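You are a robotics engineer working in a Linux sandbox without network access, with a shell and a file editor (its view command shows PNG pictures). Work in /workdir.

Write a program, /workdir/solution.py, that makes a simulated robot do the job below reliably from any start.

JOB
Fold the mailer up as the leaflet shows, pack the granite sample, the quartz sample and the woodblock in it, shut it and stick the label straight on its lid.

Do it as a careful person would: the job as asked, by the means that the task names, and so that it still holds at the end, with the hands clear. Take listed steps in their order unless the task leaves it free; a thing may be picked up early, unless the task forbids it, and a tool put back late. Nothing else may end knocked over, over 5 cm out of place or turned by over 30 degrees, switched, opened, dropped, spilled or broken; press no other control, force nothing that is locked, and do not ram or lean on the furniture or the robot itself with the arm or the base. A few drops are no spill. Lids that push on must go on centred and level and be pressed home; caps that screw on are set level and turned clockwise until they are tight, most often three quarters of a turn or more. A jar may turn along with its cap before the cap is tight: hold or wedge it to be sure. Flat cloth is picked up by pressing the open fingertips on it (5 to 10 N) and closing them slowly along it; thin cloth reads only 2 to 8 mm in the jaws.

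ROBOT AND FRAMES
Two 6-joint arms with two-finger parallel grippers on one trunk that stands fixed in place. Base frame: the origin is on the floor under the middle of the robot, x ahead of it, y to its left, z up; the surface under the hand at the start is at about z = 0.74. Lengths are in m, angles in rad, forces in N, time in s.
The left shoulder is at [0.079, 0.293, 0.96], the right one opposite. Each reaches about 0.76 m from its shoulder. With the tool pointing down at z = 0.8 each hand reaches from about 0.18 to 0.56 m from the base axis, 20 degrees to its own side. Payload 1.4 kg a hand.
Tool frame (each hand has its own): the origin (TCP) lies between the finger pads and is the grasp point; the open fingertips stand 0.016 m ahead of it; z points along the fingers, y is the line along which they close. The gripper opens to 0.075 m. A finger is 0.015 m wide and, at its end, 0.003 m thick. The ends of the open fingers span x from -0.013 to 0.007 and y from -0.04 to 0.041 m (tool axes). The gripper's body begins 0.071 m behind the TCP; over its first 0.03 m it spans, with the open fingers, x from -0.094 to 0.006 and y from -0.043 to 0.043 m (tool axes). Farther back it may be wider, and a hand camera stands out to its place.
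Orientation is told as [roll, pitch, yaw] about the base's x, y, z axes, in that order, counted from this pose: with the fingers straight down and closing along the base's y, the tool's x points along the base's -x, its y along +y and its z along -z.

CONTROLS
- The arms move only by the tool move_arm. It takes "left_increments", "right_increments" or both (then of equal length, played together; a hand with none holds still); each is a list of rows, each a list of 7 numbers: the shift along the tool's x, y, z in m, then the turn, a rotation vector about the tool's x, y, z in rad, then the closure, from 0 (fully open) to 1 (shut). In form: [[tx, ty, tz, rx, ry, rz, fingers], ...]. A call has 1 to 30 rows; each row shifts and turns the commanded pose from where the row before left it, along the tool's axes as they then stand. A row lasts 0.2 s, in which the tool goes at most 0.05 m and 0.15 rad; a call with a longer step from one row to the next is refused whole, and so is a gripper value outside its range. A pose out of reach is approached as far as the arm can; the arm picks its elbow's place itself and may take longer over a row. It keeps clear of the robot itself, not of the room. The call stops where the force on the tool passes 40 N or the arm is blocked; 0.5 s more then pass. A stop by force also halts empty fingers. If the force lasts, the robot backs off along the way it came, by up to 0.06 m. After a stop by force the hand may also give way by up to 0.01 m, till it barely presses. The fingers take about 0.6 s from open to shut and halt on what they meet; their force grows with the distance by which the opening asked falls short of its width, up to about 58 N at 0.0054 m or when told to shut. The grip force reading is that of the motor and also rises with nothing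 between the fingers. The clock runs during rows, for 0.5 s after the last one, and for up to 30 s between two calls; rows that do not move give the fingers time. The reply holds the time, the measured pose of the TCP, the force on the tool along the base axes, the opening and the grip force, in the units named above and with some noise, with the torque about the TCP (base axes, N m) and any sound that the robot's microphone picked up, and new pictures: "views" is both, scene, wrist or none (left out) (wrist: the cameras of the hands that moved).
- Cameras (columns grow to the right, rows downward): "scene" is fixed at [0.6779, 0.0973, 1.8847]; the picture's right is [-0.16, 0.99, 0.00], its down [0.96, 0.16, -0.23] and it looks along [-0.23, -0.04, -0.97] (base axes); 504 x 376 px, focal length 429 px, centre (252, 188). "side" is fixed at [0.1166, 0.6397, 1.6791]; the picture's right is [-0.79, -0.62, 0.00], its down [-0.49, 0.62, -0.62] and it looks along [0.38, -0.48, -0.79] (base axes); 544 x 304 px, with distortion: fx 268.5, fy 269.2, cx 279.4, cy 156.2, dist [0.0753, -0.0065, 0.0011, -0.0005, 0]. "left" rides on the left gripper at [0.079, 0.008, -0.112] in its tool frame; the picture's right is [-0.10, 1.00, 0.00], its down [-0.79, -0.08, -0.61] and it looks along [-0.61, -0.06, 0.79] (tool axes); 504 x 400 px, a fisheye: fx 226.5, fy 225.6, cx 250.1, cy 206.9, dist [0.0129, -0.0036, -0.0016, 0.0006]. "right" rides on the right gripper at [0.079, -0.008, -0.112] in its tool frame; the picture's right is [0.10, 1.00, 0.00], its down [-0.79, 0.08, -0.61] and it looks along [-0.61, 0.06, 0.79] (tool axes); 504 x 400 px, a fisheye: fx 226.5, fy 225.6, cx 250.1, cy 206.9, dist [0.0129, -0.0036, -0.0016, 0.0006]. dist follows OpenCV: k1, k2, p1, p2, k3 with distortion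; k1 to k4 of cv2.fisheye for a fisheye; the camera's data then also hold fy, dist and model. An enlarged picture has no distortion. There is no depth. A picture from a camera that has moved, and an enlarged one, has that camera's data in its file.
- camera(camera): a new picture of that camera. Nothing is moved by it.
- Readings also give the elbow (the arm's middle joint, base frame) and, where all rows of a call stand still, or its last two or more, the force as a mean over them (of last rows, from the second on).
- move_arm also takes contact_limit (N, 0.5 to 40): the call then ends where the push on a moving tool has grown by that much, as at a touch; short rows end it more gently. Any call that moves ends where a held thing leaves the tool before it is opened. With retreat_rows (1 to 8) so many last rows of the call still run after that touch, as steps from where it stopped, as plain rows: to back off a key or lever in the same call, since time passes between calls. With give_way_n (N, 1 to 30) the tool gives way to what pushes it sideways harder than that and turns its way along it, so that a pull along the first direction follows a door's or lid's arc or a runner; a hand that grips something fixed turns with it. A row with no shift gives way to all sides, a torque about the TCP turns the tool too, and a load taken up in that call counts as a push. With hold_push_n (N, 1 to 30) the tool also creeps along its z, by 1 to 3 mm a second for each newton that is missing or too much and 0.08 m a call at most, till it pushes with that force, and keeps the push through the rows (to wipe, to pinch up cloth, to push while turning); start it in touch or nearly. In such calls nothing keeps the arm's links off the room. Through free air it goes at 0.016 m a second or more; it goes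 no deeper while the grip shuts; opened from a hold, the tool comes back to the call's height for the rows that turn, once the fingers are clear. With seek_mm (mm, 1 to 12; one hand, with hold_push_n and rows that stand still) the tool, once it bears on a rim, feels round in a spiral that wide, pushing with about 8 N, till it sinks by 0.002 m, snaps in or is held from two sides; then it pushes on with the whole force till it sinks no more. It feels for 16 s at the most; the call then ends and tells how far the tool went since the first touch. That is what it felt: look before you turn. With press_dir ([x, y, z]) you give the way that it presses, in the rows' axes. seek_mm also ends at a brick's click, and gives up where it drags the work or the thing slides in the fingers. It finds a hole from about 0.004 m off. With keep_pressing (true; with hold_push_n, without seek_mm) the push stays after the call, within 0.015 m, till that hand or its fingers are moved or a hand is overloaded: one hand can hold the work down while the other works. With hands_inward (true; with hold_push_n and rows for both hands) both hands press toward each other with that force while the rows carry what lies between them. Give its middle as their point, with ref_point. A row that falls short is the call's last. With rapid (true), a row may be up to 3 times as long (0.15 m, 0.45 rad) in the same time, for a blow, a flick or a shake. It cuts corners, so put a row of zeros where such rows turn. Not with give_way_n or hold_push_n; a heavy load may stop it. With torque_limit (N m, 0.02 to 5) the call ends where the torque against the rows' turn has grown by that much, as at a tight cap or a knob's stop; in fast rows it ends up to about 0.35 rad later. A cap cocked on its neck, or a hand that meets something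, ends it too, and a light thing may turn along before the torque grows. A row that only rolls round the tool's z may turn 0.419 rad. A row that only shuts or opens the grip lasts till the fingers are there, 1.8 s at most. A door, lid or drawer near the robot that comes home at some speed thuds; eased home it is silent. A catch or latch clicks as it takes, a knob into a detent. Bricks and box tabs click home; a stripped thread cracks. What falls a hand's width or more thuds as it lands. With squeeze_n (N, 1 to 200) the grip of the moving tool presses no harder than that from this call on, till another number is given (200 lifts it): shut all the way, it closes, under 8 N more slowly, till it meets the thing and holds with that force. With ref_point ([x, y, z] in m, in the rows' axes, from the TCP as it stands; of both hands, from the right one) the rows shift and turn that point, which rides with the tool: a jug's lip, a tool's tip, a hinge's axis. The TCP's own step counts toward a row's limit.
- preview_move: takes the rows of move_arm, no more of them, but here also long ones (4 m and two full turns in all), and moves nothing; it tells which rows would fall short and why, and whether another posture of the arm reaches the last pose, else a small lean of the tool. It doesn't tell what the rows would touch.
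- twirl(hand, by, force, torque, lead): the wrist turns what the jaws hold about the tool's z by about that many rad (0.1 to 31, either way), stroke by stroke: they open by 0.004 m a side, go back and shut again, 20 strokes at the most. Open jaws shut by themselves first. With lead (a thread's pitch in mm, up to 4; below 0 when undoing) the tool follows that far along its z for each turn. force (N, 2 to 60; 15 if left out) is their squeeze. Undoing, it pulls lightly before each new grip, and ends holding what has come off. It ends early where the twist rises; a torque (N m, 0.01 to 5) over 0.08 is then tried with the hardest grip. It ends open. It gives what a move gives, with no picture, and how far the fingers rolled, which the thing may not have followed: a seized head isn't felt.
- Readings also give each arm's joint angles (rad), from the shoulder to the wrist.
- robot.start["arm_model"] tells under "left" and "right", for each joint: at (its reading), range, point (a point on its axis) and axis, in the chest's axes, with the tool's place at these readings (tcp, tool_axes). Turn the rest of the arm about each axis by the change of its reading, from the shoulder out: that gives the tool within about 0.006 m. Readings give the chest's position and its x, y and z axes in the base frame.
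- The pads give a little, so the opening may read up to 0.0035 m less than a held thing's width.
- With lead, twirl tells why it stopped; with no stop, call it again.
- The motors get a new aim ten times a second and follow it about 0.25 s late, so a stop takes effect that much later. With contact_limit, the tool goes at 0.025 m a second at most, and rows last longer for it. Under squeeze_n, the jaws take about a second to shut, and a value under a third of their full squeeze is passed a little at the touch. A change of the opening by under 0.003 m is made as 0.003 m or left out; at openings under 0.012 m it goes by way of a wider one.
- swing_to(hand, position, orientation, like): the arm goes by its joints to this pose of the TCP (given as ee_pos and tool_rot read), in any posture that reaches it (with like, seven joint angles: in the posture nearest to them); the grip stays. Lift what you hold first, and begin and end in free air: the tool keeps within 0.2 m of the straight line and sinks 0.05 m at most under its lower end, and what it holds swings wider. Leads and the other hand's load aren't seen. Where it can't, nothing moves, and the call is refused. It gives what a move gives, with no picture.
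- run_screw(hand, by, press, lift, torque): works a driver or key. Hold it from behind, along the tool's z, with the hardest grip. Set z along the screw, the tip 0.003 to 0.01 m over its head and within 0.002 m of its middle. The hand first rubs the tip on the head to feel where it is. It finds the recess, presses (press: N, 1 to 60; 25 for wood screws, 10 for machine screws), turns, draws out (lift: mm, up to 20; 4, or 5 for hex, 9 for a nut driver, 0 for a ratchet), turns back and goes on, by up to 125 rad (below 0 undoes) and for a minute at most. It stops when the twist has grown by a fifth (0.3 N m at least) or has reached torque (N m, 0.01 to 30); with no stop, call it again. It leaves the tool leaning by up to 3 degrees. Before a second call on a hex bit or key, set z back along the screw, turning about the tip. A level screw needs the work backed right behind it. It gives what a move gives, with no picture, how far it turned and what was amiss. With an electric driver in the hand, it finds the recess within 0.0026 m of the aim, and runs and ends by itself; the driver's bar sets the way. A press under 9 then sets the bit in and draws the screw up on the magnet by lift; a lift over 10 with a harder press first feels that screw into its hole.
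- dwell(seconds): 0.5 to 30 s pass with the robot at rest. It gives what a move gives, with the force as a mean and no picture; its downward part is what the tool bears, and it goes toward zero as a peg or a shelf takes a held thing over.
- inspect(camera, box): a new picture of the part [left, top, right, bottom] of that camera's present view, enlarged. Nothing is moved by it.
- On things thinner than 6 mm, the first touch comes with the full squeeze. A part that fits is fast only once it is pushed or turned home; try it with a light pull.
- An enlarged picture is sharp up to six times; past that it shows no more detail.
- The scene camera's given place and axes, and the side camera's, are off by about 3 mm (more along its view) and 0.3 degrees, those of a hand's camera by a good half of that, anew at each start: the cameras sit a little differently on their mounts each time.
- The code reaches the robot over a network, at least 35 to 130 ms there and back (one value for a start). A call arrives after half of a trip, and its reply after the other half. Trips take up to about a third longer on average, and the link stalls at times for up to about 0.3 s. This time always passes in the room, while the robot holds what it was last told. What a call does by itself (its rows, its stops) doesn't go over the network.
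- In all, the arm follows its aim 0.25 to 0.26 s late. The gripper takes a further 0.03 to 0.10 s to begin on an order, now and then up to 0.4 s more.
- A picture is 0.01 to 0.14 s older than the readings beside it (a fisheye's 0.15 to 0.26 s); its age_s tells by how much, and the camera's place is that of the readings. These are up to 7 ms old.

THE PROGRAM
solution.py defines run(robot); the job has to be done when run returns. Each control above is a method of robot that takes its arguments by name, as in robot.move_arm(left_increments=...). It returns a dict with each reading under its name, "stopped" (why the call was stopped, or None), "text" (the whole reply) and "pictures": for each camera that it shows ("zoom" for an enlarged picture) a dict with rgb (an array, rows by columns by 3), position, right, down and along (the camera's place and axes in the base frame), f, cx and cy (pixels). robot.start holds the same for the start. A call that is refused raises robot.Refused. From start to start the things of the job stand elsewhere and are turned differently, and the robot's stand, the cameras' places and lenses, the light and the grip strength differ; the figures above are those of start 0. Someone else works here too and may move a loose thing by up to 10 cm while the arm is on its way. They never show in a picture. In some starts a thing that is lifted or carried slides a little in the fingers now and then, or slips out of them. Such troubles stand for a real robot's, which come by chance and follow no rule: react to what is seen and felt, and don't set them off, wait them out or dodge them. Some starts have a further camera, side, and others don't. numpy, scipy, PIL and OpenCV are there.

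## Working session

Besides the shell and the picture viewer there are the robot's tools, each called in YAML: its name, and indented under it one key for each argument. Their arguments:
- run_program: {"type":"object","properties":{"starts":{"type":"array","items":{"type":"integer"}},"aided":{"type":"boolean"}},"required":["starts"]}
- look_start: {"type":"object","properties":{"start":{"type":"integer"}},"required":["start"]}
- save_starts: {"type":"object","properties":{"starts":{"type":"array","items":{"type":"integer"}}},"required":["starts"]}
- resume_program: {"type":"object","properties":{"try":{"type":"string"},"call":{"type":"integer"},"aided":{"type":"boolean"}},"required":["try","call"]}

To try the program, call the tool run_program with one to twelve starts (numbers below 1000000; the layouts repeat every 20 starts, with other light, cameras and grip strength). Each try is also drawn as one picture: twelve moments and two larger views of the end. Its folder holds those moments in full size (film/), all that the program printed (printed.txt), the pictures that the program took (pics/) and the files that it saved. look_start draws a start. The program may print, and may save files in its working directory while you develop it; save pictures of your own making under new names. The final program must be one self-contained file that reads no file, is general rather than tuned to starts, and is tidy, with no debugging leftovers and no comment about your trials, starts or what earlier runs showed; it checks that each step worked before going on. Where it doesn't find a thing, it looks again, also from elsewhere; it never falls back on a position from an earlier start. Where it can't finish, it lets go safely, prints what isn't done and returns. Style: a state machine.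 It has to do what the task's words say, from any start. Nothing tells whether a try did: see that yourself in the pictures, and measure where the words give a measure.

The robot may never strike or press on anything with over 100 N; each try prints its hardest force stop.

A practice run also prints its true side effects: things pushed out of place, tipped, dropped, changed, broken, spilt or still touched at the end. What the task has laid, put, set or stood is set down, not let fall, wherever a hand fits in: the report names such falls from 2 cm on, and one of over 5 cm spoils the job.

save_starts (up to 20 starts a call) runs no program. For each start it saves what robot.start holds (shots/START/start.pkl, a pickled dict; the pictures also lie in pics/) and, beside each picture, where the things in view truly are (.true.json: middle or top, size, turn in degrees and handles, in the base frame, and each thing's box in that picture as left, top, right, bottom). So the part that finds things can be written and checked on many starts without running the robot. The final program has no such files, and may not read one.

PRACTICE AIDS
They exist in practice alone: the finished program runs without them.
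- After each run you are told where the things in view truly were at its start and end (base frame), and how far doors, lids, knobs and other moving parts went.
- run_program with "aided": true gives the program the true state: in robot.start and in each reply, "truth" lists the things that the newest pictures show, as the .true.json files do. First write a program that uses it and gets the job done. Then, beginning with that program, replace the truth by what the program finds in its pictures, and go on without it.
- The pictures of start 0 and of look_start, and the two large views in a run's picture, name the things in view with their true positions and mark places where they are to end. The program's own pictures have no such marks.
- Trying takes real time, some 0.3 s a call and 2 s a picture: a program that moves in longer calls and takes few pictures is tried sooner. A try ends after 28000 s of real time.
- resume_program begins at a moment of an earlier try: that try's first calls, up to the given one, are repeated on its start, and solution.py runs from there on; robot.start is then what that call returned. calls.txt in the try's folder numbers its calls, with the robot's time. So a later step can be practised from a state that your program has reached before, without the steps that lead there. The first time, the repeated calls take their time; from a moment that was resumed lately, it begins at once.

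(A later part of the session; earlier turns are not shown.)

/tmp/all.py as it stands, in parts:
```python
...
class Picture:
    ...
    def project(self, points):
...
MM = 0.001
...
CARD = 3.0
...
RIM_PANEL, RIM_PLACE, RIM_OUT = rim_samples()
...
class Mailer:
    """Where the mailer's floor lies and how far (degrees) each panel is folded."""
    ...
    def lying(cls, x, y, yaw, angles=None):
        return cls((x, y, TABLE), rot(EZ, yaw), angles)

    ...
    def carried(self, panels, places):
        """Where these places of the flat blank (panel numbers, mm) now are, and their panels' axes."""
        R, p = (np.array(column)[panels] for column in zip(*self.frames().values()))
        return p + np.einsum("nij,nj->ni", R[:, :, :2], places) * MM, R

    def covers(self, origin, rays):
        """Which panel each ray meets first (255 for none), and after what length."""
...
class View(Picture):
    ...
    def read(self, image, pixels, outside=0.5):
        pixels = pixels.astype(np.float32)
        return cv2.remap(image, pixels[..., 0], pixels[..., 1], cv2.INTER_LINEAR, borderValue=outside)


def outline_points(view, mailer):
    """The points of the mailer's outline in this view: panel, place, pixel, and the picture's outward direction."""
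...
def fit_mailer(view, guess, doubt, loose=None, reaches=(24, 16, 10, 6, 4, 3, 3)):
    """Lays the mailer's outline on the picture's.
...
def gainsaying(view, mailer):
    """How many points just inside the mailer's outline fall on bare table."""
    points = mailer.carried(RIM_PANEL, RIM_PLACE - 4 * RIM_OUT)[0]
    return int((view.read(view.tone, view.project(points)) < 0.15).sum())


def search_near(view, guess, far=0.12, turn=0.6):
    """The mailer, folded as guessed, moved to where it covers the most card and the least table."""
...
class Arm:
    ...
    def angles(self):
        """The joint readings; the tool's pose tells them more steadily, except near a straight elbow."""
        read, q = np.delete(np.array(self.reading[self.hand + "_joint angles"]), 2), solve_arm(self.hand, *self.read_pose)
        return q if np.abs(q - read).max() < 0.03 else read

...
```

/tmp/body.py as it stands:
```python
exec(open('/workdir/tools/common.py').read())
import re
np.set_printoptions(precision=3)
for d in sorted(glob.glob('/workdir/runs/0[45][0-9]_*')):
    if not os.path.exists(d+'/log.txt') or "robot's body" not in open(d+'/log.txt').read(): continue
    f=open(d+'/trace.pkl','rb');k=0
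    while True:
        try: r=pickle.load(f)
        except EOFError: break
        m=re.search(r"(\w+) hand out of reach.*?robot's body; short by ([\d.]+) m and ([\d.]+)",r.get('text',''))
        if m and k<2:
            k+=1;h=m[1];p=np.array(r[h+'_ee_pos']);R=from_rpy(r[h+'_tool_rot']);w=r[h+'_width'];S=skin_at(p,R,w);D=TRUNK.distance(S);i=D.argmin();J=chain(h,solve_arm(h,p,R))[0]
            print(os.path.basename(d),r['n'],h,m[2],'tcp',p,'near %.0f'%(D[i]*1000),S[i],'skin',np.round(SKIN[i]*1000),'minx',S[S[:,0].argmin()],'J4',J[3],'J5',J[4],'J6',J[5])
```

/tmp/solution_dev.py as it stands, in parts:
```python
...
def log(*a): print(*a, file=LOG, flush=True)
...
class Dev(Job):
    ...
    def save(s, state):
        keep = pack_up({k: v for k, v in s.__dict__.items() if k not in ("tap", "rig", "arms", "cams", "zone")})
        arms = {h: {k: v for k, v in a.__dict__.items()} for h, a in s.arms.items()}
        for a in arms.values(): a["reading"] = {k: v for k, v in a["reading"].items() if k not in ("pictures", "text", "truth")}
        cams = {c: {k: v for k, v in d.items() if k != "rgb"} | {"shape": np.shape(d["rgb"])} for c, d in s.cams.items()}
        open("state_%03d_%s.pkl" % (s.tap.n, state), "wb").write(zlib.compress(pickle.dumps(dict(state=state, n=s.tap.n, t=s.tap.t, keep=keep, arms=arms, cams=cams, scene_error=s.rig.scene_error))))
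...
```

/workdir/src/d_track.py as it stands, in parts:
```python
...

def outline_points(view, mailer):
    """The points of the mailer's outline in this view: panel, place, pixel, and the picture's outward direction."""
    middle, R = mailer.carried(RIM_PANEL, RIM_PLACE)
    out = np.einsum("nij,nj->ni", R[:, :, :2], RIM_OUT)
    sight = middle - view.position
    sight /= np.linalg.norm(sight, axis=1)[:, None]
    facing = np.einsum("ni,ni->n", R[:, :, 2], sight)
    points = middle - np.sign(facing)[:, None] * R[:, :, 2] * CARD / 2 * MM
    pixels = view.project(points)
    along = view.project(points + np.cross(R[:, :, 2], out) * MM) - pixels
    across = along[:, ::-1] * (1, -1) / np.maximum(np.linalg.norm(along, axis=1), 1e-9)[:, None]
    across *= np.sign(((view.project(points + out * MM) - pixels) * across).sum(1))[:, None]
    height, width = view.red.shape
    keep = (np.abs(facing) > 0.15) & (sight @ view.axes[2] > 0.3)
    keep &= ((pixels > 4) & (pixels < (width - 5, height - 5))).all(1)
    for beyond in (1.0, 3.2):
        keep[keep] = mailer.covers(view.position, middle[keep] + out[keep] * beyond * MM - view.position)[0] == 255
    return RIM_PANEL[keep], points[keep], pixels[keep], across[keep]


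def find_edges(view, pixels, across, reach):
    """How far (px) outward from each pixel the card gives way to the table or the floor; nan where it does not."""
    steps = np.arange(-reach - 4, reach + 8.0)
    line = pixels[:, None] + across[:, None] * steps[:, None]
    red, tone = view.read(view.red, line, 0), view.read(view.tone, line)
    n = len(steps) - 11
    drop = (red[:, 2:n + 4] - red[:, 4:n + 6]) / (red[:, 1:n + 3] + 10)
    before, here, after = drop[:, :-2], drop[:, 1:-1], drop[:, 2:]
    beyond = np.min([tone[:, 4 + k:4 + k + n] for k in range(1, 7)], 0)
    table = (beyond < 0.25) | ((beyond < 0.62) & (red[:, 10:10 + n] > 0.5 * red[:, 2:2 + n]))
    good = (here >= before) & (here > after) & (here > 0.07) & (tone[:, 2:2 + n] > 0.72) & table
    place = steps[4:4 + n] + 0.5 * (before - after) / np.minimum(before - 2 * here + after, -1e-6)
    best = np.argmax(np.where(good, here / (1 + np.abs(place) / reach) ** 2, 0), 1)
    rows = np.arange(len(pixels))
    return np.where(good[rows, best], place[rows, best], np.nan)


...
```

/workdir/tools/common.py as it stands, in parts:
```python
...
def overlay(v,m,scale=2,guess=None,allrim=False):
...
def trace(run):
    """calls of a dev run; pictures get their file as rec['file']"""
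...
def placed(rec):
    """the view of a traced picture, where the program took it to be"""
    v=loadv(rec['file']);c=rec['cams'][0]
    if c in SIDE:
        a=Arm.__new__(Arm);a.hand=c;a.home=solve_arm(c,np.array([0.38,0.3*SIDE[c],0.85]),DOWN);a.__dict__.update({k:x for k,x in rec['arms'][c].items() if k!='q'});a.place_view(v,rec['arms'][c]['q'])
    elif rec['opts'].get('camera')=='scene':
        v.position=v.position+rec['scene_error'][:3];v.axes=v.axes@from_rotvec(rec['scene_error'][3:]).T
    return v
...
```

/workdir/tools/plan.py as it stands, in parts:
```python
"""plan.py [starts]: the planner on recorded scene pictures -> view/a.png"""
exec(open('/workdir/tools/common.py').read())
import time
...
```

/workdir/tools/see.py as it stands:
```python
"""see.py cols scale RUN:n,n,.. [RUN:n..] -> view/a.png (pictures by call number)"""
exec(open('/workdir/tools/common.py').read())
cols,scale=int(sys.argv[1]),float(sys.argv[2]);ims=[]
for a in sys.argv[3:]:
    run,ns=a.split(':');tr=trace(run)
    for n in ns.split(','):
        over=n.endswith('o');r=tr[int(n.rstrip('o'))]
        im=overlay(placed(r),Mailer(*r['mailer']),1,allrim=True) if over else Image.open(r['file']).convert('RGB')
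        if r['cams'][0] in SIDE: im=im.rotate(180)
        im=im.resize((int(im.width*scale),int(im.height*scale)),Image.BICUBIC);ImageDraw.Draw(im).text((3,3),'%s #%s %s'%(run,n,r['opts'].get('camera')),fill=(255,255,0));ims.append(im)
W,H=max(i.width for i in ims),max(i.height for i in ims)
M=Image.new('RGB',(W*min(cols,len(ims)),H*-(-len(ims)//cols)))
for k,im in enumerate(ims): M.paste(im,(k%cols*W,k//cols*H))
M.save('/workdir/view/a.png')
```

```bash
cd /workdir && cat src/g_x_arrange.py
```

```text
STRAIGHT = -math.pi / 2
RIM = RIM_PLACE[::7] * MM


def room_taken(marks, widths):
    """Points (m) all over the room that the hands take low beside the mailer, which is so wide (mm) at these v."""
    return np.array([(u, v) for v in sweep(marks[0], marks[-1], 10)
                     for u in np.linspace(-1, 1, 17) * np.interp(v, marks, widths)]) * MM


ROOM_TO_BEND = room_taken((-140, -50, -40, 75, 80, 160), (215, 205, 283, 307, 212, 219))
ROOM_TO_FOLD = room_taken((-140, -50, -40, 20, 30, 140), (145, 145, 235, 235, 150, 150))
ROOM_TO_PRY = room_taken((-30, 30), (262, 262))


def laid_out(points, mailer):
    return mailer.p[:2] + points @ mailer.R[:2, :2].T


def hub_of(mailer):
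    """The pose of the flat blank's middle."""
    return np.r_[mailer.at(0, 47, 0)[:2], mailer.yaw]


def around_hub(hub, angles=None):
    return Mailer.lying(*(hub[:2] - rot(EZ, hub[2])[:2, 1] * 47 * MM), hub[2], angles)


class Arranging(Bench):
    """The states that find everything and bring the blank to where it can be folded. Each returns the next one's name."""

    def survey(self):
        self.mailer = next(filter(None, map(search_blank, self.views())), None)
        if self.mailer is None:
            raise Trouble("the blank is not to be seen")
        return "calibrate"

    def calibrate(self):
        scene, shots = self.look_over(self.mailer.at(0, 47, 0), 0.33)[1], []
        for hand, s in SIDE.items():
            x, y, _ = self.mailer.at(0, 47, 0) - SHOULDER[hand]
            bearing = np.clip(-s * math.degrees(math.atan2(y, x)), 0, 42)
            for swing, heading, tilt, lean, far, z in (
                    (-10, -40, 10, 0, 0.32, 0.84), (0, -15, 30, -20, 0.46, 0.81), (5, 15, 10, 18, 0.38, 0.80),
                    (-10, 60, 30, 0, 0.41, 0.81), (16, 60, 8, -15, 0.35, 0.80), (0, 10, 20, 0, 0.33, 0.84)):
                out = np.array(cos_sin(-s * (bearing + swing))) * min(far, math.hypot(x, y) + 0.04)
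                pose = tool(-s * (bearing + swing + heading), tilt, -s * lean)
                self.rig.go({hand: [dict(at=np.r_[SHOULDER[hand][:2] + out, z], tool=pose, gap=0.0)]}, rest=2)
                shots.append((hand, *self.rig.snap(hand)))
            self.park(hand)
        self.mailer, used = self.rig.calibrate(shots, scene, self.mailer)
        if used < 3:
            raise Trouble("the hand cameras do not find the blank")
        self.edge, before = near_edge(self.rig.place_scene(self.rig.scene)), self.mailer
        self.observe()
        if misplacement(self.mailer, before) > 1.5:
            raise Trouble("the blank has been moved meanwhile")
        return "plan"

    def look_over(self, around=None, half=0.3):
        """The scene with both arms swung aside, and an enlarged part of it if a place is given."""
        self.park(*SIDE)
        self.rig.go({hand: [dict(at=np.array([0.12, 0.52 * s, 0.93]), tool=tool(72 * s))] for hand, s in SIDE.items()}, rest=1)
        views = [self.rig.overview()] + ([] if around is None else [self.rig.overview(around, half)])
        self.park(*SIDE)
        return views

    def views(self):
        """Pictures of the table, as many as are asked for: the scene with the arms in two places, then the hands' own."""
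        yield self.look_over()[0]
        yield self.rig.overview()
        for y, (hand, s) in itertools.product((0.33, 0.05), SIDE.items()):
            self.rig.go({hand: [dict(at=np.array([0.3, y * s, 0.98]), tool=tool(0, 5), gap=0.0)]}, rest=2)
            view = self.rig.look(hand)
            self.park(hand)
            yield view

    def take_stock(self):
        """Finds the feeder, the samples that are still outside, and the free part of the table."""
        for_label, for_blocks, for_table = itertools.tee(self.views(), 3)
        self.label = next((fit_label(view, label)[0] for view in for_label if (label := search_label(view)) is not None), None)
        if self.label is None:
            raise Trouble("the label is not to be seen")
        self.feeder, self.blocks = feeder_boxes(self.label), []
        while len(self.blocks) < len(self.berths) and (view := next(for_blocks, None)):
            for block in search_blocks(view, strangeness(view, self.mailer, self.feeder), self.edge, len(self.berths)):
                if len(self.others(block)) == len(self.blocks) < len(self.berths):
                    self.blocks.append(block)
        view = next(for_table)
        taken = bulky(table_map(view, strangeness(view, self.mailer, self.feeder), LOW, HIGH, CELL))
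        taken[:round((self.edge + 0.05 - LOW[0]) / CELL)] = False
        taken[:round((0.1 - LOW[0]) / CELL)] = True
        self.taken = taken
        self.ground = Ground(taken, [box.corners for box in self.feeder])

    def best_place(self, points, xs, ys, turns=(0,)):
        """The mailer's pose nearest to the handiest one at which these points stay clear of everything fixed."""
        def cost(x, y, turn):
            room = self.ground.room(laid_out(points, Mailer.lying(x, y, STRAIGHT + turn))).min()
            return 30 * max(0.02 - room, 0) + abs(y - 0.05) + 2 * abs(x - xs[0]) + 0.5 * abs(turn)

        x, y, turn = min(itertools.product(xs, ys, turns), key=lambda pose: cost(*pose))
        return Mailer.lying(x, y, STRAIGHT + turn)

    def route(self, goal):
        """The poses, one for each stroke, by which the blank gets to the goal clear of everything fixed."""
        start, end, options = hub_of(self.mailer), hub_of(goal), []
        for turn in wrap(end[2] - start[2]) + np.array([0, -2, 2]) * math.pi:
            if abs(turn) < 4.2:
                last = np.r_[end[:2], start[2] + turn]
                options += [[start, last]] + [
                    [start, *(np.array([x, y, start[2] + share * turn]) for share in shares), last]
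                    for x in np.arange(self.edge + 0.14, 0.51, 0.02) for y in np.arange(-0.1, 0.26, 0.02)
                    for shares in ((0,), (0.5,), (1,), (0, 1))]

        def strokes(legs):
            return np.concatenate([legs[:1]] + [np.linspace(a, b, 1 + math.ceil(max(
                abs(b[2] - a[2]) / 0.56, np.linalg.norm(b[:2] - a[:2]) / 0.13, 0.1)))[1:] for a, b in zip(legs, legs[1:])])

        def cost(hubs):
            fine = np.linspace(hubs[:-1], hubs[1:], 6)[1:].reshape(-1, 3)
            spots = (fine[:, 0] + 1j * fine[:, 1])[:, None] + np.exp(1j * fine[:, 2:]) * ((RIM - (0, 47 * MM)) @ (1, 1j))
            room = self.ground.room(np.stack([spots.real, spots.imag], -1)).min(1)
            overhang = np.maximum(self.edge - 0.05 - spots.real.min(1), 0)
            return (10 * np.maximum(0.02 - room, 0) + overhang).sum() + 0.1 * len(hubs) + np.abs(np.diff(hubs[:, :2], axis=0)).sum()

        return [around_hub(hub) for hub in min(map(strokes, options), key=cost)[1:]]

    def plan(self):
        """Chooses where the walls and ears are bent, where all the rest is done, and the way there."""
        self.observe()
        self.take_stock()
        if len(self.blocks) < len(self.berths):
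            raise Trouble("a sample is not to be seen")
        lanes = np.arange(0, 0.095, 0.01)
        self.last_place = self.best_place(np.r_[RIM, ROOM_TO_FOLD], [0.395], lanes)
        depths = [self.edge + 0.11 if 0.11 < x - self.edge < 0.14 else x for x in (0.395, 0.382, 0.37)]
        self.middle_place = self.best_place(np.r_[RIM, ROOM_TO_BEND], depths, np.arange(0, 0.165, 0.01), (0, -0.07, -0.14))
        if self.middle_place.p[1] <= lanes[-1] and abs(self.middle_place.yaw - STRAIGHT) < 0.01 and self.middle_place.p[0] > 0.38:
            self.last_place = self.middle_place
        self.strokes = self.route(self.middle_place)
        passed = [self.mailer, *self.strokes, self.last_place]
        outlines = [laid_out(RIM, around_hub(hub_of(a) + t * np.r_[hub_of(b)[:2] - hub_of(a)[:2], wrap(b.yaw - a.yaw)]))
                    for a, b in zip(passed, passed[1:]) for t in np.linspace(0, 1, 7)]
        self.zone = Ground(np.zeros_like(self.taken), outlines + [laid_out(ROOM_TO_PRY, self.middle_place)])
        return "clear"

    def clear(self):
        """Slides one sample out of the blank's and the hands' way."""
        in_way = [b for b in self.blocks if self.zone.room(Box(b, BLOCK).corners).min() < 0.006]
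        _, block, goal = max((self.better_place(block, self.zone) for block in in_way), key=merit_of, default=(0, None, None))
        if goal is None:
            return "to_middle"
        self.drag(block, goal)
        self.take_stock()
        return "clear"

    def in_the_way(self, block, tray=None):
        """The table and all that stands on it, but for this block."""
        boxes = [Box((0.6, 0, 0), (0.9, 2, 0.1), TABLE - 0.115), *self.feeder] + [Box(b, BLOCK) for b in self.others(block)]
        if tray:
            boxes += [Box((*tray.p[:2], tray.yaw), (0.21, 0.124, 0.068)),
                      Box((*tray.at(0, 59, 0)[:2], tray.yaw), (0.296, 0.024, 0.176), TABLE + 0.062)]
        return boxes

    def others(self, block):
        return [b for b in self.blocks if np.linalg.norm(b[:2] - block[:2]) > 0.03]

    @staticmethod
    def hand_for(block):
        return "left" if block[1] > 0.05 else "right"

    def grasp_for(self, block, boxes):
        """The best way to take a block by its long sides: its merit, the heading and the tilt."""
        arm, options = self.arms[self.hand_for(block)], []
        for heading in math.degrees(block[2]) + np.array([0, 180]):
            for tilt in (30, 37):
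                aims = [dict(at=np.r_[block[:2], TABLE + z], tool=tool(heading, tilt), pad=0, gap=0.07) for z in (0.007, 0.05, 0.1)]
                options.append((min(0.02, *(arm.leeway(aim, boxes) for aim in aims)) - tilt * 1e-4, heading, tilt))
        return max(options)

    def better_place(self, block, zone=None):
        """Where a block can be slid to so that it is out of the zone and easy to take: merit, the block, the place."""
        panels = [p + RIM_PLACE[RIM_PANEL == n] @ R[:, :2].T * MM for n, (R, p) in enumerate(self.mailer.frames().values())]
        ground = Ground(self.taken, [box.corners for box in self.feeder] + [Box(b, BLOCK).corners for b in self.others(block)]
                        + [points for points in panels if points[:, 2].min() < TABLE + 0.03])
        rim, boxes = Box(block, BLOCK).corners[::2], self.in_the_way(block, self.last_place)
        rim = np.r_[rim, (rim + rim[[1, 3, 0, 2]]) / 2]
        best = (-np.inf, block, None)
        for bearing, far in itertools.product(range(0, 360, 15), np.arange(0.03, 0.25, 0.03)):
            shift = np.array([*cos_sin(bearing), 0]) * far
            room = ground.room(rim + np.outer(np.linspace(0, 1, 9), shift)[:, None]).min(1)
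            free = min(room[-1] - 0.012, (rim + shift)[:, 0].min() - self.edge - 0.012, room.min() - min(room[0] - 0.003, 0.008),
                       zone.room(rim + shift).min() - 0.018 if zone else 1)
            if free >= 0 and 0.2 < np.linalg.norm((block + shift - SHOULDER[self.hand_for(block)])[:2]) < 0.56:
                merit = max(self.grasp_for(block + shift, boxes)[0], -0.03) - 0.04 * far + 0.2 * min(room[-1], 0.04)
                best = max(best, (merit, block, block + shift), key=merit_of)
        return best

    def hover(self, hand, spot, height, pose, gap):
        arm = self.arms[hand]
        self.rig.go({hand: [dict(at=np.r_[arm.aim["at"][:2], max(arm.aim["at"][2], TABLE + 0.11)], push=NO_PUSH),
                            dict(at=np.r_[spot[:2], TABLE + 0.11], tool=pose, gap=gap, pad=0),
                            dict(at=np.r_[spot[:2], TABLE + height])]}, rest=2)

    def sight_block(self, hand, block):
        """The block as the hand's camera finds it from above."""
        view = self.rig.look(hand)
        seen, clearness = fit_box(view, strangeness(view, self.mailer, self.feeder), block, BLOCK)
        if clearness < 0.5 or np.linalg.norm(seen[:2] - block[:2]) > 0.025:
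            raise Trouble("the sample no longer lies where it was")
        return seen

    def drag(self, block, goal):
        """Slides a block with the fingertips pressed on its top."""
        hand, boxes = self.hand_for(block), self.in_the_way(block, self.mailer if self.mailer.angles["back"] > 45 else None)
        spots = [np.r_[p[:2], TABLE + z] for p in np.linspace(block, goal, 4) for z in (0.02, 0.1)]
        x, y, _ = (block + goal) / 2 - SHOULDER[hand]

        def merit(swing, tilt):
            pose = tool(math.degrees(math.atan2(y, x)) + swing, tilt)
            room = min(self.arms[hand].leeway(dict(at=at, tool=pose, pad=0, gap=0), boxes) for at in spots)
            return min(room, 0.02) - 1e-4 * tilt - 3e-5 * abs(swing)

        swing, tilt = max(itertools.product((0, -30, 30, -60, 60), (8, 18, 27, 35, 42)), key=lambda pose: merit(*pose))
        self.hover(hand, block, 0.05, tool(math.degrees(math.atan2(y, x)) + swing, tilt), 0.0)
        start = self.sight_block(hand, block)
        count = math.ceil(np.linalg.norm(goal[:2] - start[:2]) / 0.01)
        self.slide({hand: np.linspace(*(np.r_[p[:2], TABLE + BLOCK[2] + 0.002] for p in (start, goal)), count + 1)})

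    def slide(self, paths, press=5.0):
        """Sets fingertips down at the starts of their paths and draws them along; what they lag is made up for."""
        self.rig.go({hand: [dict(at=path[0] + 0.014 * EZ)] for hand, path in paths.items()}, rest=2)
        ways = {}
        for hand, path in paths.items():
            miss = (self.arms[hand].tip - self.arms[hand].aim["at"]) * (1, 1, 0)
            ways[hand] = [dict(at=path[0] - miss, pace=0.004), dict(push=-press * EZ, rows=2)]
            for before, at in zip(path, path[1:]):
                step = at - before
                ways[hand].append(dict(at=at, push=0.55 * press * step / (np.linalg.norm(step) + 0.002) - press * EZ))
        for _ in range(3):
            going = self.rig.move(ways, rest=1)
            short = {hand: (path[-1] - self.arms[hand].tip) * (1, 1, 0) for hand, path in paths.items()}
            if not going or max(map(np.linalg.norm, short.values())) < 0.004:
                break
            ways = {hand: [dict(at=self.arms[hand].aim["at"] + 1.3 * short[hand], rows=2)] for hand in paths}
        self.note("slid")
        self.rig.go({hand: [dict(at=np.r_[self.arms[hand].tip[:2], path[-1][2]], push=NO_PUSH, rows=2),
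                            dict(at=np.r_[self.arms[hand].tip[:2], TABLE + 0.1])] for hand, path in paths.items()}, rest=1)

    def stroke_grips(self, poses):
        """For each hand, the path of a spot on the mailer through these poses and the tool's axes for pressing on it."""
        spots, stances = [(48, 15)], [(0, 8), (20, 8), (20, 0)]
        if self.mailer.angles["right outer"] < 20:
            spots = [(62, 5), (140, 20), (70, 90), (65, 190), (0, 200)]
            stances = [(15, 0), (45, 0), (75, 0), (0, 15), (20, 15)]
        if self.mailer.angles["front"] < 5:
            spots += [(70, -90), (0, -85)]
        paths = [np.array([pose.at(s * u, v, CARD + 1) for pose in poses]) for u, v in spots for s in (-1, 1)]
        options = {hand: [] for hand in SIDE}
        raised = [points[points[:, 2] > TABLE + 0.02] for points in (
            pose.carried(np.r_[FACE_PANEL, RIM_PANEL], np.r_[FACE_PLACE, RIM_PLACE])[0] for pose in (poses[0], poses[-1]))]
        for (hand, arm), path, (inward, lean) in itertools.product(self.arms.items(), paths, stances):
            far = np.linalg.norm((path - SHOULDER[hand])[:, :2], axis=1).max()
            pose = tool(-inward * SIDE[hand], np.interp(far, (0.36, 0.6), (5, 38)), -lean * SIDE[hand])
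            aims = [dict(at=at, tool=pose, pad=0, gap=0) for at in path[[0, len(path) // 2, -1]]]
            room = min(0.02, path[:, 0].min() - self.edge - 0.01, *(arm.leeway(aim, self.feeder) for aim in aims))
            bulks = [arm.bulk(aim) for aim in aims]
            for points, (centres, radii) in zip(raised, bulks[::2]):
                room = (cdist(points, centres) - radii - 0.01).min(initial=room)
            options[hand].append((room - 3e-5 * (inward + 3 * lean) - 0.01 * far, path, pose, bulks))

        def merit(left, right):
            apart = min((cdist(a, b) - ra[:, None] - rb).min() for (a, ra), (b, rb) in zip(left[3], right[3]))
            span = np.linalg.norm(left[1][0] - right[1][0])
            return min(left[0], right[0], 0.5 * (apart - 0.03), 0.3 * (span - 0.08)) + 0.2 * (left[0] + right[0])

        best = [sorted(found, key=merit_of)[-14:] for found in options.values()]
        return {hand: grip[1:3] for hand, grip in zip(SIDE, max(itertools.product(*best), key=lambda pair: merit(*pair)))}

    def stroke(self, goal):
        """Slides and turns the mailer to a pose close by, with a fingertip of each hand pressed on it.

        The fingertips creep on the card, so they go somewhat farther than the mailer is to."""
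        start = hub_of(self.mailer)
        step = np.r_[1.17 * (hub_of(goal) - start)[:2], 1.3 * wrap(goal.yaw - self.mailer.yaw)]
        count = math.ceil(max(abs(step[2]) / 0.05, np.linalg.norm(step[:2]) / 0.01, 3))
        poses = [around_hub(hub, self.mailer.angles) for hub in np.linspace(start, start + step, count + 1)]
        grips, ways = self.stroke_grips(poses), {}
        for hand, (path, pose) in grips.items():
            at = self.arms[hand].aim["at"]
            height = max(at[2], TABLE + 0.1)
            ways[hand] = [dict(at=np.r_[at[:2], height]), dict(at=np.r_[path[0][:2], height], gap=0.0, pad=0, tool=pose)]
        self.rig.go(ways, rest=2)
        self.observe("right")
        if misplacement(self.mailer, poses[0]) < 2.5:
            self.slide({hand: path for hand, (path, _) in grips.items()}, 11)
            self.mailer = goal.folded(self.mailer.angles)
            self.observe("right")

    def place(self, goal, leeway=1.0):
        """Strokes the mailer to a pose, to within so many times 8 mm and 3 degrees."""
        for _ in range(5):
            if misplacement(self.mailer, goal) < leeway:
                return
            self.stroke(goal)
        if misplacement(self.mailer, goal) > 2.4 * leeway:
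            raise Trouble("the mailer does not slide to its place")

    def to_middle(self):
        for goal in self.strokes[:-1]:
            self.place(goal, 4)
        self.place(self.middle_place)
        self.station = self.middle_place
        return "start_front"

    def to_last_place(self):
        self.station = self.last_place
        self.place(self.station, 1.6)
        return "nudge_front"
```

```bash
cd /workdir && python3 - <<'E'
exec(open('tools/common.py').read())
for run,a,b in (('060_start42',436,467),('060_start51',313,326)):
    tr=trace(run); print(run,[(n,tr[n]['opts'].get('camera')) for n in range(a,b) if 'file' in tr[n]])
E
python3 tools/see.py 3 0.9 060_start42:451o,458o,424o,406o 060_start51:321o,323o; sed -n 60,80p tools/common.py; cat tools/dry.py | head -50
```

```text
060_start42 [(436, 'right'), (437, 'side'), (440, 'right'), (441, 'side'), (443, 'right'), (444, 'side'), (446, 'right'), (447, 'side'), (449, 'right'), (450, 'side'), (451, 'right'), (452, 'left'), (453, 'right'), (454, 'side'), (458, 'scene'), (462, 'scene'), (466, 'scene')]
060_start51 [(313, 'left'), (314, 'right'), (315, 'side'), (321, 'scene'), (323, 'right'), (324, 'left'), (325, 'right')]
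        v.position=v.position+rec['scene_error'][:3];v.axes=v.axes@from_rotvec(rec['scene_error'][3:]).T
    return v
def arm_of(rec,h):
    a=Arm.__new__(Arm);a.hand=h;a.home=solve_arm(h,np.array([0.38,0.3*SIDE[h],0.85]),DOWN);a.__dict__.update({k:x for k,x in rec['arms'][h].items() if k!='q'});return a
def tip_of(tr,n,h):
    """aim and place (mailer frame, mm) and force after call n"""
    rec=tr[n+1];a=arm_of(rec,h);m=Mailer(*rec['mailer']);_,_,p,R=chain(h,rec['arms'][h]['q']+a.offsets);t=p+a.shift+R@a.tip_offset(a.aim)
    return (a.aim['at']-m.p)@m.R/MM,(t-m.p)@m.R/MM,-np.array(tr[n].get(h+'_mean force',tr[n].get(h+'_wrist_force',[0,0,0])))@m.R
"""dry.py LAYOUTS [stop=STATE] [touch=1] [times=1] : runs states without physics, reports tight spots"""
import sys,os,pickle,functools,warnings,inspect as _i
warnings.simplefilter('ignore')
os.makedirs('/tmp/dry',exist_ok=True);os.chdir('/tmp/dry')
exec(compile(open('/workdir/solution.py').read(),'solution.py','exec'));exec(open('/workdir/tools/body.py').read())
@functools.lru_cache(None)
def cloud(w): return hand_cloud(w*0.001)
def gaps(st):
    C={};B={};out={}
    for h,(p,R,w) in st.items():
        C[h]=cloud(int(round(w*200))*5)@R.T+p;q=solve_arm(h,p,R);out['m'+h[0]]=margin(h,p,R)*1000/17.45
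        B[h]=arm_balls(h,q)
        if getattr(JOB,'feeder',None): out['feed'+h[0]]=min(b.distance(C[h]).min() for b in JOB.feeder[:1 if hasattr(JOB,'spin') else 2])*1000
        out['cam'+h[0]]=(C[h][-12:,2].min()-0.74)*1000
        allp=np.r_[np.c_[C[h],np.zeros(len(C[h]))],B[h][8:]]
        out['body'+h[0]]=min(TRUNK.distance(skin_at(p,R,w)).min(),(TRUNK.distance(B[h][8:,:3])-B[h][8:,3]).min())*1000
    d=cKDTree(C['left']).query(C['right'],distance_upper_bound=0.06)[0].min()
    for a,b in (('left','right'),('right','left')):
        d=min(d,(cKDTree(C[a]).query(B[b][:,:3])[0]-B[b][:,3]).min())
    d=min(d,(np.linalg.norm(B['left'][:,None,:3]-B['right'][None,:,:3],axis=2)-B['left'][:,None,3]-B['right'][None,:,3]).min())
    out['hh']=d*1000
    return out
_g=np.stack(np.meshgrid(np.arange(-240,240,3.),np.arange(-122,295,3.)),-1).reshape(-1,2);_n=panel_at(_g)
GRID={n:np.r_[_g[_n==i],RIM_PLACE[RIM_PANEL==i]] for i,n in enumerate(NAMES)}
def hand_depth(pts,p,R,w):
    """rough signed distance (mm) of points to the hand"""
    x,y,z=((pts-p)@R).T;h=TIP-z;ay=np.abs(y)
    x0,t=np.interp(h,FINGER[:,0],FINGER[:,1]),np.interp(h,FINGER[:,0],FINGER[:,2])
    fin=np.max([-h,h-0.08,(x0-x)*0.72,x-0.007,w/2-ay,ay-w/2-t],0)
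    body=np.max([0.071-h+0.009,h-0.105,-0.096-x,x-0.007,ay-0.043],0)
    cyl=np.max([0.1-h,h-0.21,np.hypot(x+0.044,y)-0.031],0)
    cam=np.max([np.abs(x-0.088)-0.016,ay-0.019,np.abs(h-0.138)-0.016],0)
    rod=np.max([np.abs(x-0.035)-0.05,ay-0.006,np.abs(h-0.138)-0.006],0)
    return np.min([fin,body,cyl,cam,rod],0)*1000
def touching(m,h,p,R,w,lim=3):
    out={}
    q=solve_arm(h,p,R);B=arm_balls(h,q)[8:] if q is not None else np.zeros((0,4))
    for n,(Rn,pn) in m.frames().items():
        pts=pn+GRID[n]@Rn[:,:2].T*MM;d=hand_depth(pts,p,R,w).min()-1.5
        if len(B) and pts[:,2].max()>0.85: d=min(d,(np.linalg.norm(pts[:,None]-B[:,:3],axis=2)-B[:,3]).min()*1000)
        if d<lim and (pts[:,2].max()>0.75 or d<-3): out[h[0]+':'+abbr(n)]=d
    return out
class Fake:
    class Refused(Exception): pass
    def __init__(s):
        s.start=pickle.load(open('/workdir/shots/2/start.pkl','rb'));s.start['dry']=1
    def dwell(s,**k): return dict(JOB.arms['left'].reading|{k:v for k,v in JOB.arms['right'].reading.items() if k.startswith('right')},text='',t=JOB.tap.t+k.get('seconds',0))
    camera=inspect=dwell
def dry_move(s,ways,rest=0,**opt):
    aims={h:s.arms[h].steps(w) for h,w in ways.items()};n=max(map(len,aims.values()))+rest
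```

View /workdir/view/a.png

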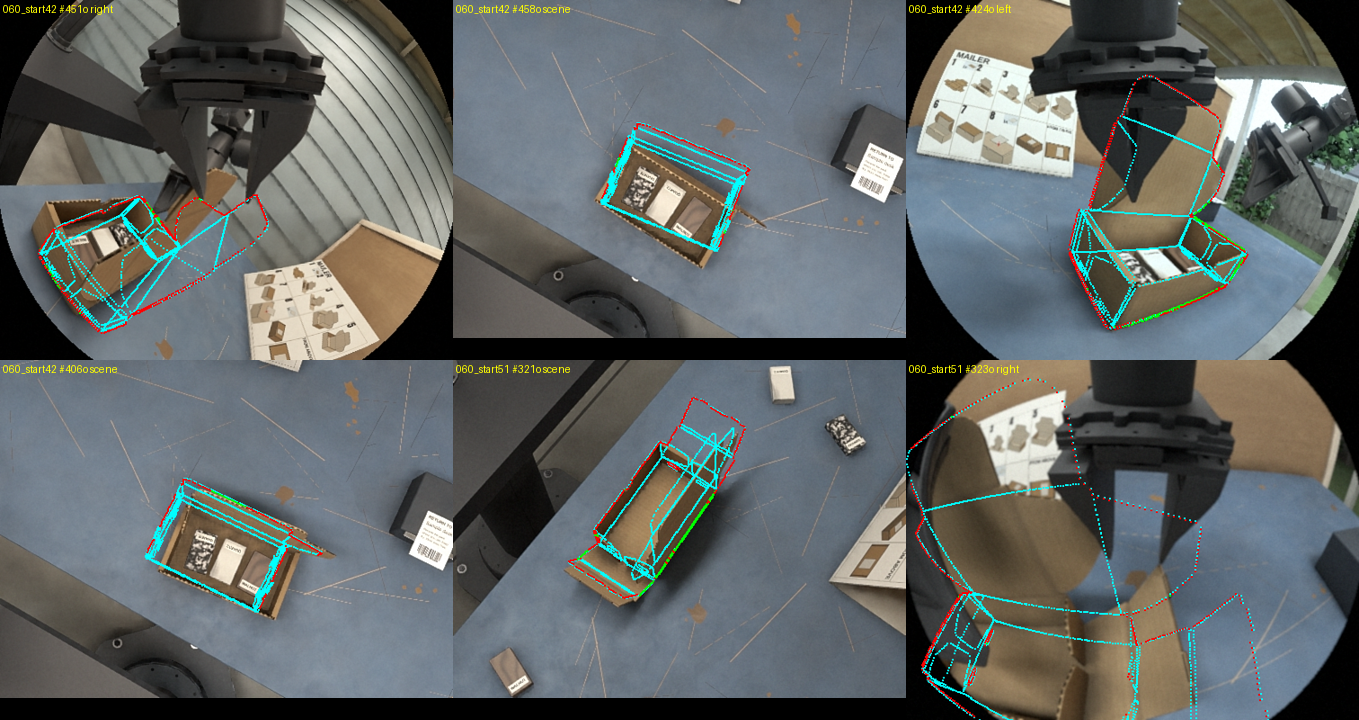

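```bash
cd /workdir && python3 - <<'E'
exec(open('tools/common.py').read())
ims=[]
for run,n in (('060_start42',458),('060_start42',406),('060_start51',321)):
    tr=trace(run); r=tr[n]; v=placed(r); m=Mailer(*r['mailer'])
    T={e['name']:e for e in r.get('truth',[])}['mailer']
    print(run,n,T['centre'],T['yaw'],m.p,math.degrees(m.yaw),{k:round(a) for k,a in m.angles.items()})
    doubt = np.diag([0.008, 0.008, 0.001, 0.003, 0.003, 0.04]) ** 2
    t=Mailer.lying(*T['centre'][:2],math.radians(T['yaw']),m.angles)
    for tag,g in (('prior',m),('search',search_near(v,m)),('truth',t)):
        s,_,a=fit_mailer(v,g,doubt); print(tag,g.p,round(math.degrees(g.yaw)),'->',s.p,round(math.degrees(s.yaw),1),a,gainsaying(v,s),len(outline_points(v,s)[0]))
    ims.append(overlay(v,s,1,allrim=False))
M=Image.new('RGB',(sum(i.width for i in ims),ims[0].height));x=0
for i in ims: M.paste(i,(x,0));x+=i.width
M.save('view/a.png')
E
```

```text
060_start42 458 [0.383, 0.026, 0.741] -93.0 [0.4031 0.0258 0.7409] -83.44261187282949 {'front': 87, 'back': 90, 'lid': 0, 'tuck': 0, 'left front ear': 82, 'left back ear': 84, 'left outer': 90, 'left top': 85, 'left inner': 95, 'left wing': 90, 'right front ear': 82, 'right back ear': 84, 'right outer': 90, 'right top': 85, 'right inner': 95, 'right wing': 90}
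prior [0.4031 0.0258 0.7409] -83 -> [0.403  0.0266 0.7408] -84.5 14 799 155
search [0.3599 0.0258 0.7409] -93 -> [0.3599 0.0262 0.7411] -92.1 37 453 61
truth [0.383 0.026 0.74 ] -93 -> [0.383  0.0258 0.7403] -92.6 53 298 60
060_start42 406 [0.4, 0.028, 0.741] -83.0 [0.4048 0.0536 0.7409] -86.88883343937994 {'front': 87, 'back': 90, 'lid': 0, 'tuck': 0, 'left front ear': 82, 'left back ear': 84, 'left outer': 90, 'left top': 85, 'left inner': 95, 'left wing': 90, 'right front ear': 82, 'right back ear': 84, 'right outer': 90, 'right top': 85, 'right inner': 95, 'right wing': 0}
prior [0.4048 0.0536 0.7409] -87 -> [0.4078 0.0292 0.741 ] -84.7 116 0 182
search [0.4048 0.0296 0.7409] -84 -> [0.4079 0.0285 0.7411] -84.3 129 5 183
truth [0.4   0.028 0.74 ] -83 -> [0.4083 0.028  0.7402] -83.9 112 21 183
060_start51 321 [0.399, 0.048, 0.741] -87.0 [0.4018 0.0508 0.7396] -87.68530179372208 {'front': 86, 'back': 94, 'lid': 0, 'tuck': 0, 'left front ear': 82, 'left back ear': 84, 'left outer': 34, 'left top': 26, 'left inner': 0, 'left wing': 0, 'right front ear': 82, 'right back ear': 84, 'right outer': 42, 'right top': 24, 'right inner': 0, 'right wing': 0}
prior [0.4018 0.0508 0.7396] -88 -> [0.4014 0.0354 0.7396] -88.3 217 231 478
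search [0.4018 0.0388 0.7396] -88 -> [0.4015 0.0353 0.7397] -88.3 217 231 478
truth [0.399 0.048 0.74 ] -87 -> [0.4014 0.0354 0.7401] -88.2 218 232 478
```

View /workdir/view/a.png

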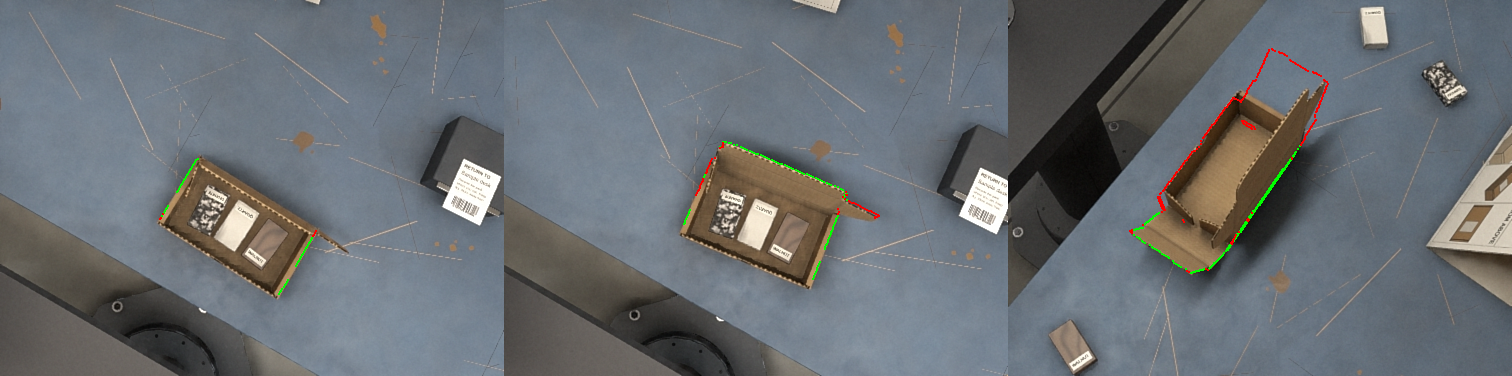

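```bash
cd /workdir && rm -rf old/src_ctx13 && cp -r src old/src_ctx13 && python3 - <<'E'
import re
def sub(f,a,b,n=1):
    s=open(f).read(); assert s.count(a)>=1,(f,a); assert n!=1 or s.count(a)==1,(f,a,s.count(a)); open(f,'w').write(s.replace(a,b))
f='src/d_track.py'
s=open(f).read()
a=s.index('def outline_points'); b=s.index('def find_edges')
s=s[:a]+'''def outline_points(view, mailer):
    """The points of the mailer's outline in this view: panel, place, pixel, and the picture's outward direction.

    Of a standing panel that is seen edge-on, the outer face makes the outline."""
    middle, R = mailer.carried(RIM_PANEL, RIM_PLACE)
    out, normal = np.einsum("nij,nj->ni", R[:, :, :2], RIM_OUT), R[:, :, 2]
    rim, sight = np.cross(normal, out), middle - view.position
    sight /= np.linalg.norm(sight, axis=1)[:, None]
    facing = (normal * sight).sum(1)
    edge_on = (np.abs(facing) <= 0.15) & (np.abs(normal[:, 2]) < 0.5) & (np.abs((rim * sight).sum(1)) < 0.7)
    face = normal * np.sign(np.where(edge_on, (normal * (middle - mailer.p)).sum(1), -facing))[:, None]
    points = middle + face * CARD / 2 * MM
    out[edge_on], middle[edge_on] = face[edge_on], points[edge_on]
    pixels = view.project(points)
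    along = view.project(points + rim * MM) - pixels
    across = along[:, ::-1] * (1, -1) / np.maximum(np.linalg.norm(along, axis=1), 1e-9)[:, None]
    across *= np.sign(((view.project(points + out * MM) - pixels) * across).sum(1))[:, None]
    height, width = view.red.shape
    keep = ((np.abs(facing) > 0.15) | edge_on) & (sight @ view.axes[2] > 0.3)
    keep &= ((pixels > 4) & (pixels < (width - 5, height - 5))).all(1)
    for beyond in (1.0, 3.2):
        keep[keep] = mailer.covers(view.position, middle[keep] + out[keep] * beyond * MM - view.position)[0] == 255
    return RIM_PANEL[keep], points[keep], pixels[keep], across[keep]


'''+s[b:]
open(f,'w').write(s)
E
cat > /tmp/ev.py <<'E'
exec(open('/workdir/tools/common.py').read())
import re,time
new=outline_points
old_src=open('/workdir/old/src_ctx13/d_track.py').read()
exec(old_src[old_src.index('def outline_points'):old_src.index('def find_edges')]); old=outline_points
doubt = np.diag([0.008, 0.008, 0.001, 0.003, 0.003, 0.04]) ** 2
res={}
for run in ('060_start40','060_start42','060_start43','060_start49','060_start51'):
    tr=trace(run); state=''
    for l in open('/workdir/runs/%s/log.txt'%run):
        if l.startswith('=='): state=l.split()[1]
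        m=re.match(r'  look #(\d+) (\w+)',l)
        if not m: continue
        n=int(m[1]); r=tr[n]; T={e['name']:e for e in r.get('truth',[])}.get('mailer')
        if not T or n+1 not in tr or T['tilt']>1 or state in('plan','calibrate','to_middle'): continue
        v=placed(r); post=Mailer(*tr[n+1]['mailer']); g=Mailer.lying(T['centre'][0]+.004,T['centre'][1]-.003,math.radians(T['yaw']+1),post.angles)
        row=[]
        for outline_points in (old,new):
            s,_,a=fit_mailer(v,g,doubt); e=(s.p-T['centre'])@s.R*1000; row+=[a,e[0],e[1],math.degrees(s.yaw)-T['yaw']]
        res.setdefault((state,m[2]=='None'),[]).append(row)
np.set_printoptions(precision=1)
for k,r in res.items():
    r=np.array(r); print(k,len(r),'n',r[:,0].mean().round(),r[:,4].mean().round(),'rms old',np.sqrt((r[:,1:4]**2).mean(0)),'new',np.sqrt((r[:,5:8]**2).mean(0)))
t=time.time();search_near(v,g);print(time.time()-t);t=time.time();fit_mailer(v,g,doubt);print(time.time()-t)
E
python3 /tmp/ev.py
```

```text
('start_front', False) 16 n 324.0 324.0 rms old [1.2 1.1 0.4] new [1.2 1.1 0.4]
('front_wall', False) 18 n 356.0 360.0 rms old [1.1 1.7 0.3] new [1.1 1.8 0.4]
('ears', False) 50 n 303.0 305.0 rms old [1.  2.4 0.3] new [1.  2.4 0.3]
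('sides', False) 30 n 285.0 288.0 rms old [1.7 1.6 0.3] new [1.7 1.6 0.3]
('nudge_front', False) 10 n 279.0 278.0 rms old [2.2 0.7 0.9] new [1.9 0.7 0.8]
('back_wall', False) 5 n 237.0 248.0 rms old [0.5 2.4 0.3] new [0.4 2.4 0.3]
('first_side', False) 5 n 166.0 171.0 rms old [2.7 3.6 0.4] new [2.7 3.7 0.6]
('front_wall', True) 4 n 529.0 529.0 rms old [0.5 1.  0.3] new [0.5 1.  0.3]
('second_side', False) 5 n 236.0 244.0 rms old [2.6 3.5 0.3] new [2.4 3.6 0.4]
('pack', False) 6 n 172.0 172.0 rms old [0.7 1.7 0.4] new [0.7 1.7 0.4]
('wings', False) 6 n 230.0 230.0 rms old [4.  3.2 0.3] new [4.  3.2 0.3]
('wings', True) 3 n 121.0 224.0 rms old [3.5 5.2 0.3] new [3.4 5.4 0.4]
('second_side', True) 2 n 235.0 308.0 rms old [1.2 3.9 0.4] new [1.4 4.  0.4]
('to_last_place', False) 2 n 368.0 380.0 rms old [2.6 1.  0.1] new [2.6 1.  0.1]
('first_side', True) 1 n 224.0 277.0 rms old [12.6  2.6  1.3] new [12.6  1.9  1.1]
('back_wall', True) 2 n 148.0 206.0 rms old [12.7  3.2  0.7] new [13.5  1.4  0.2]
0.4398081302642822
0.06447243690490723
```

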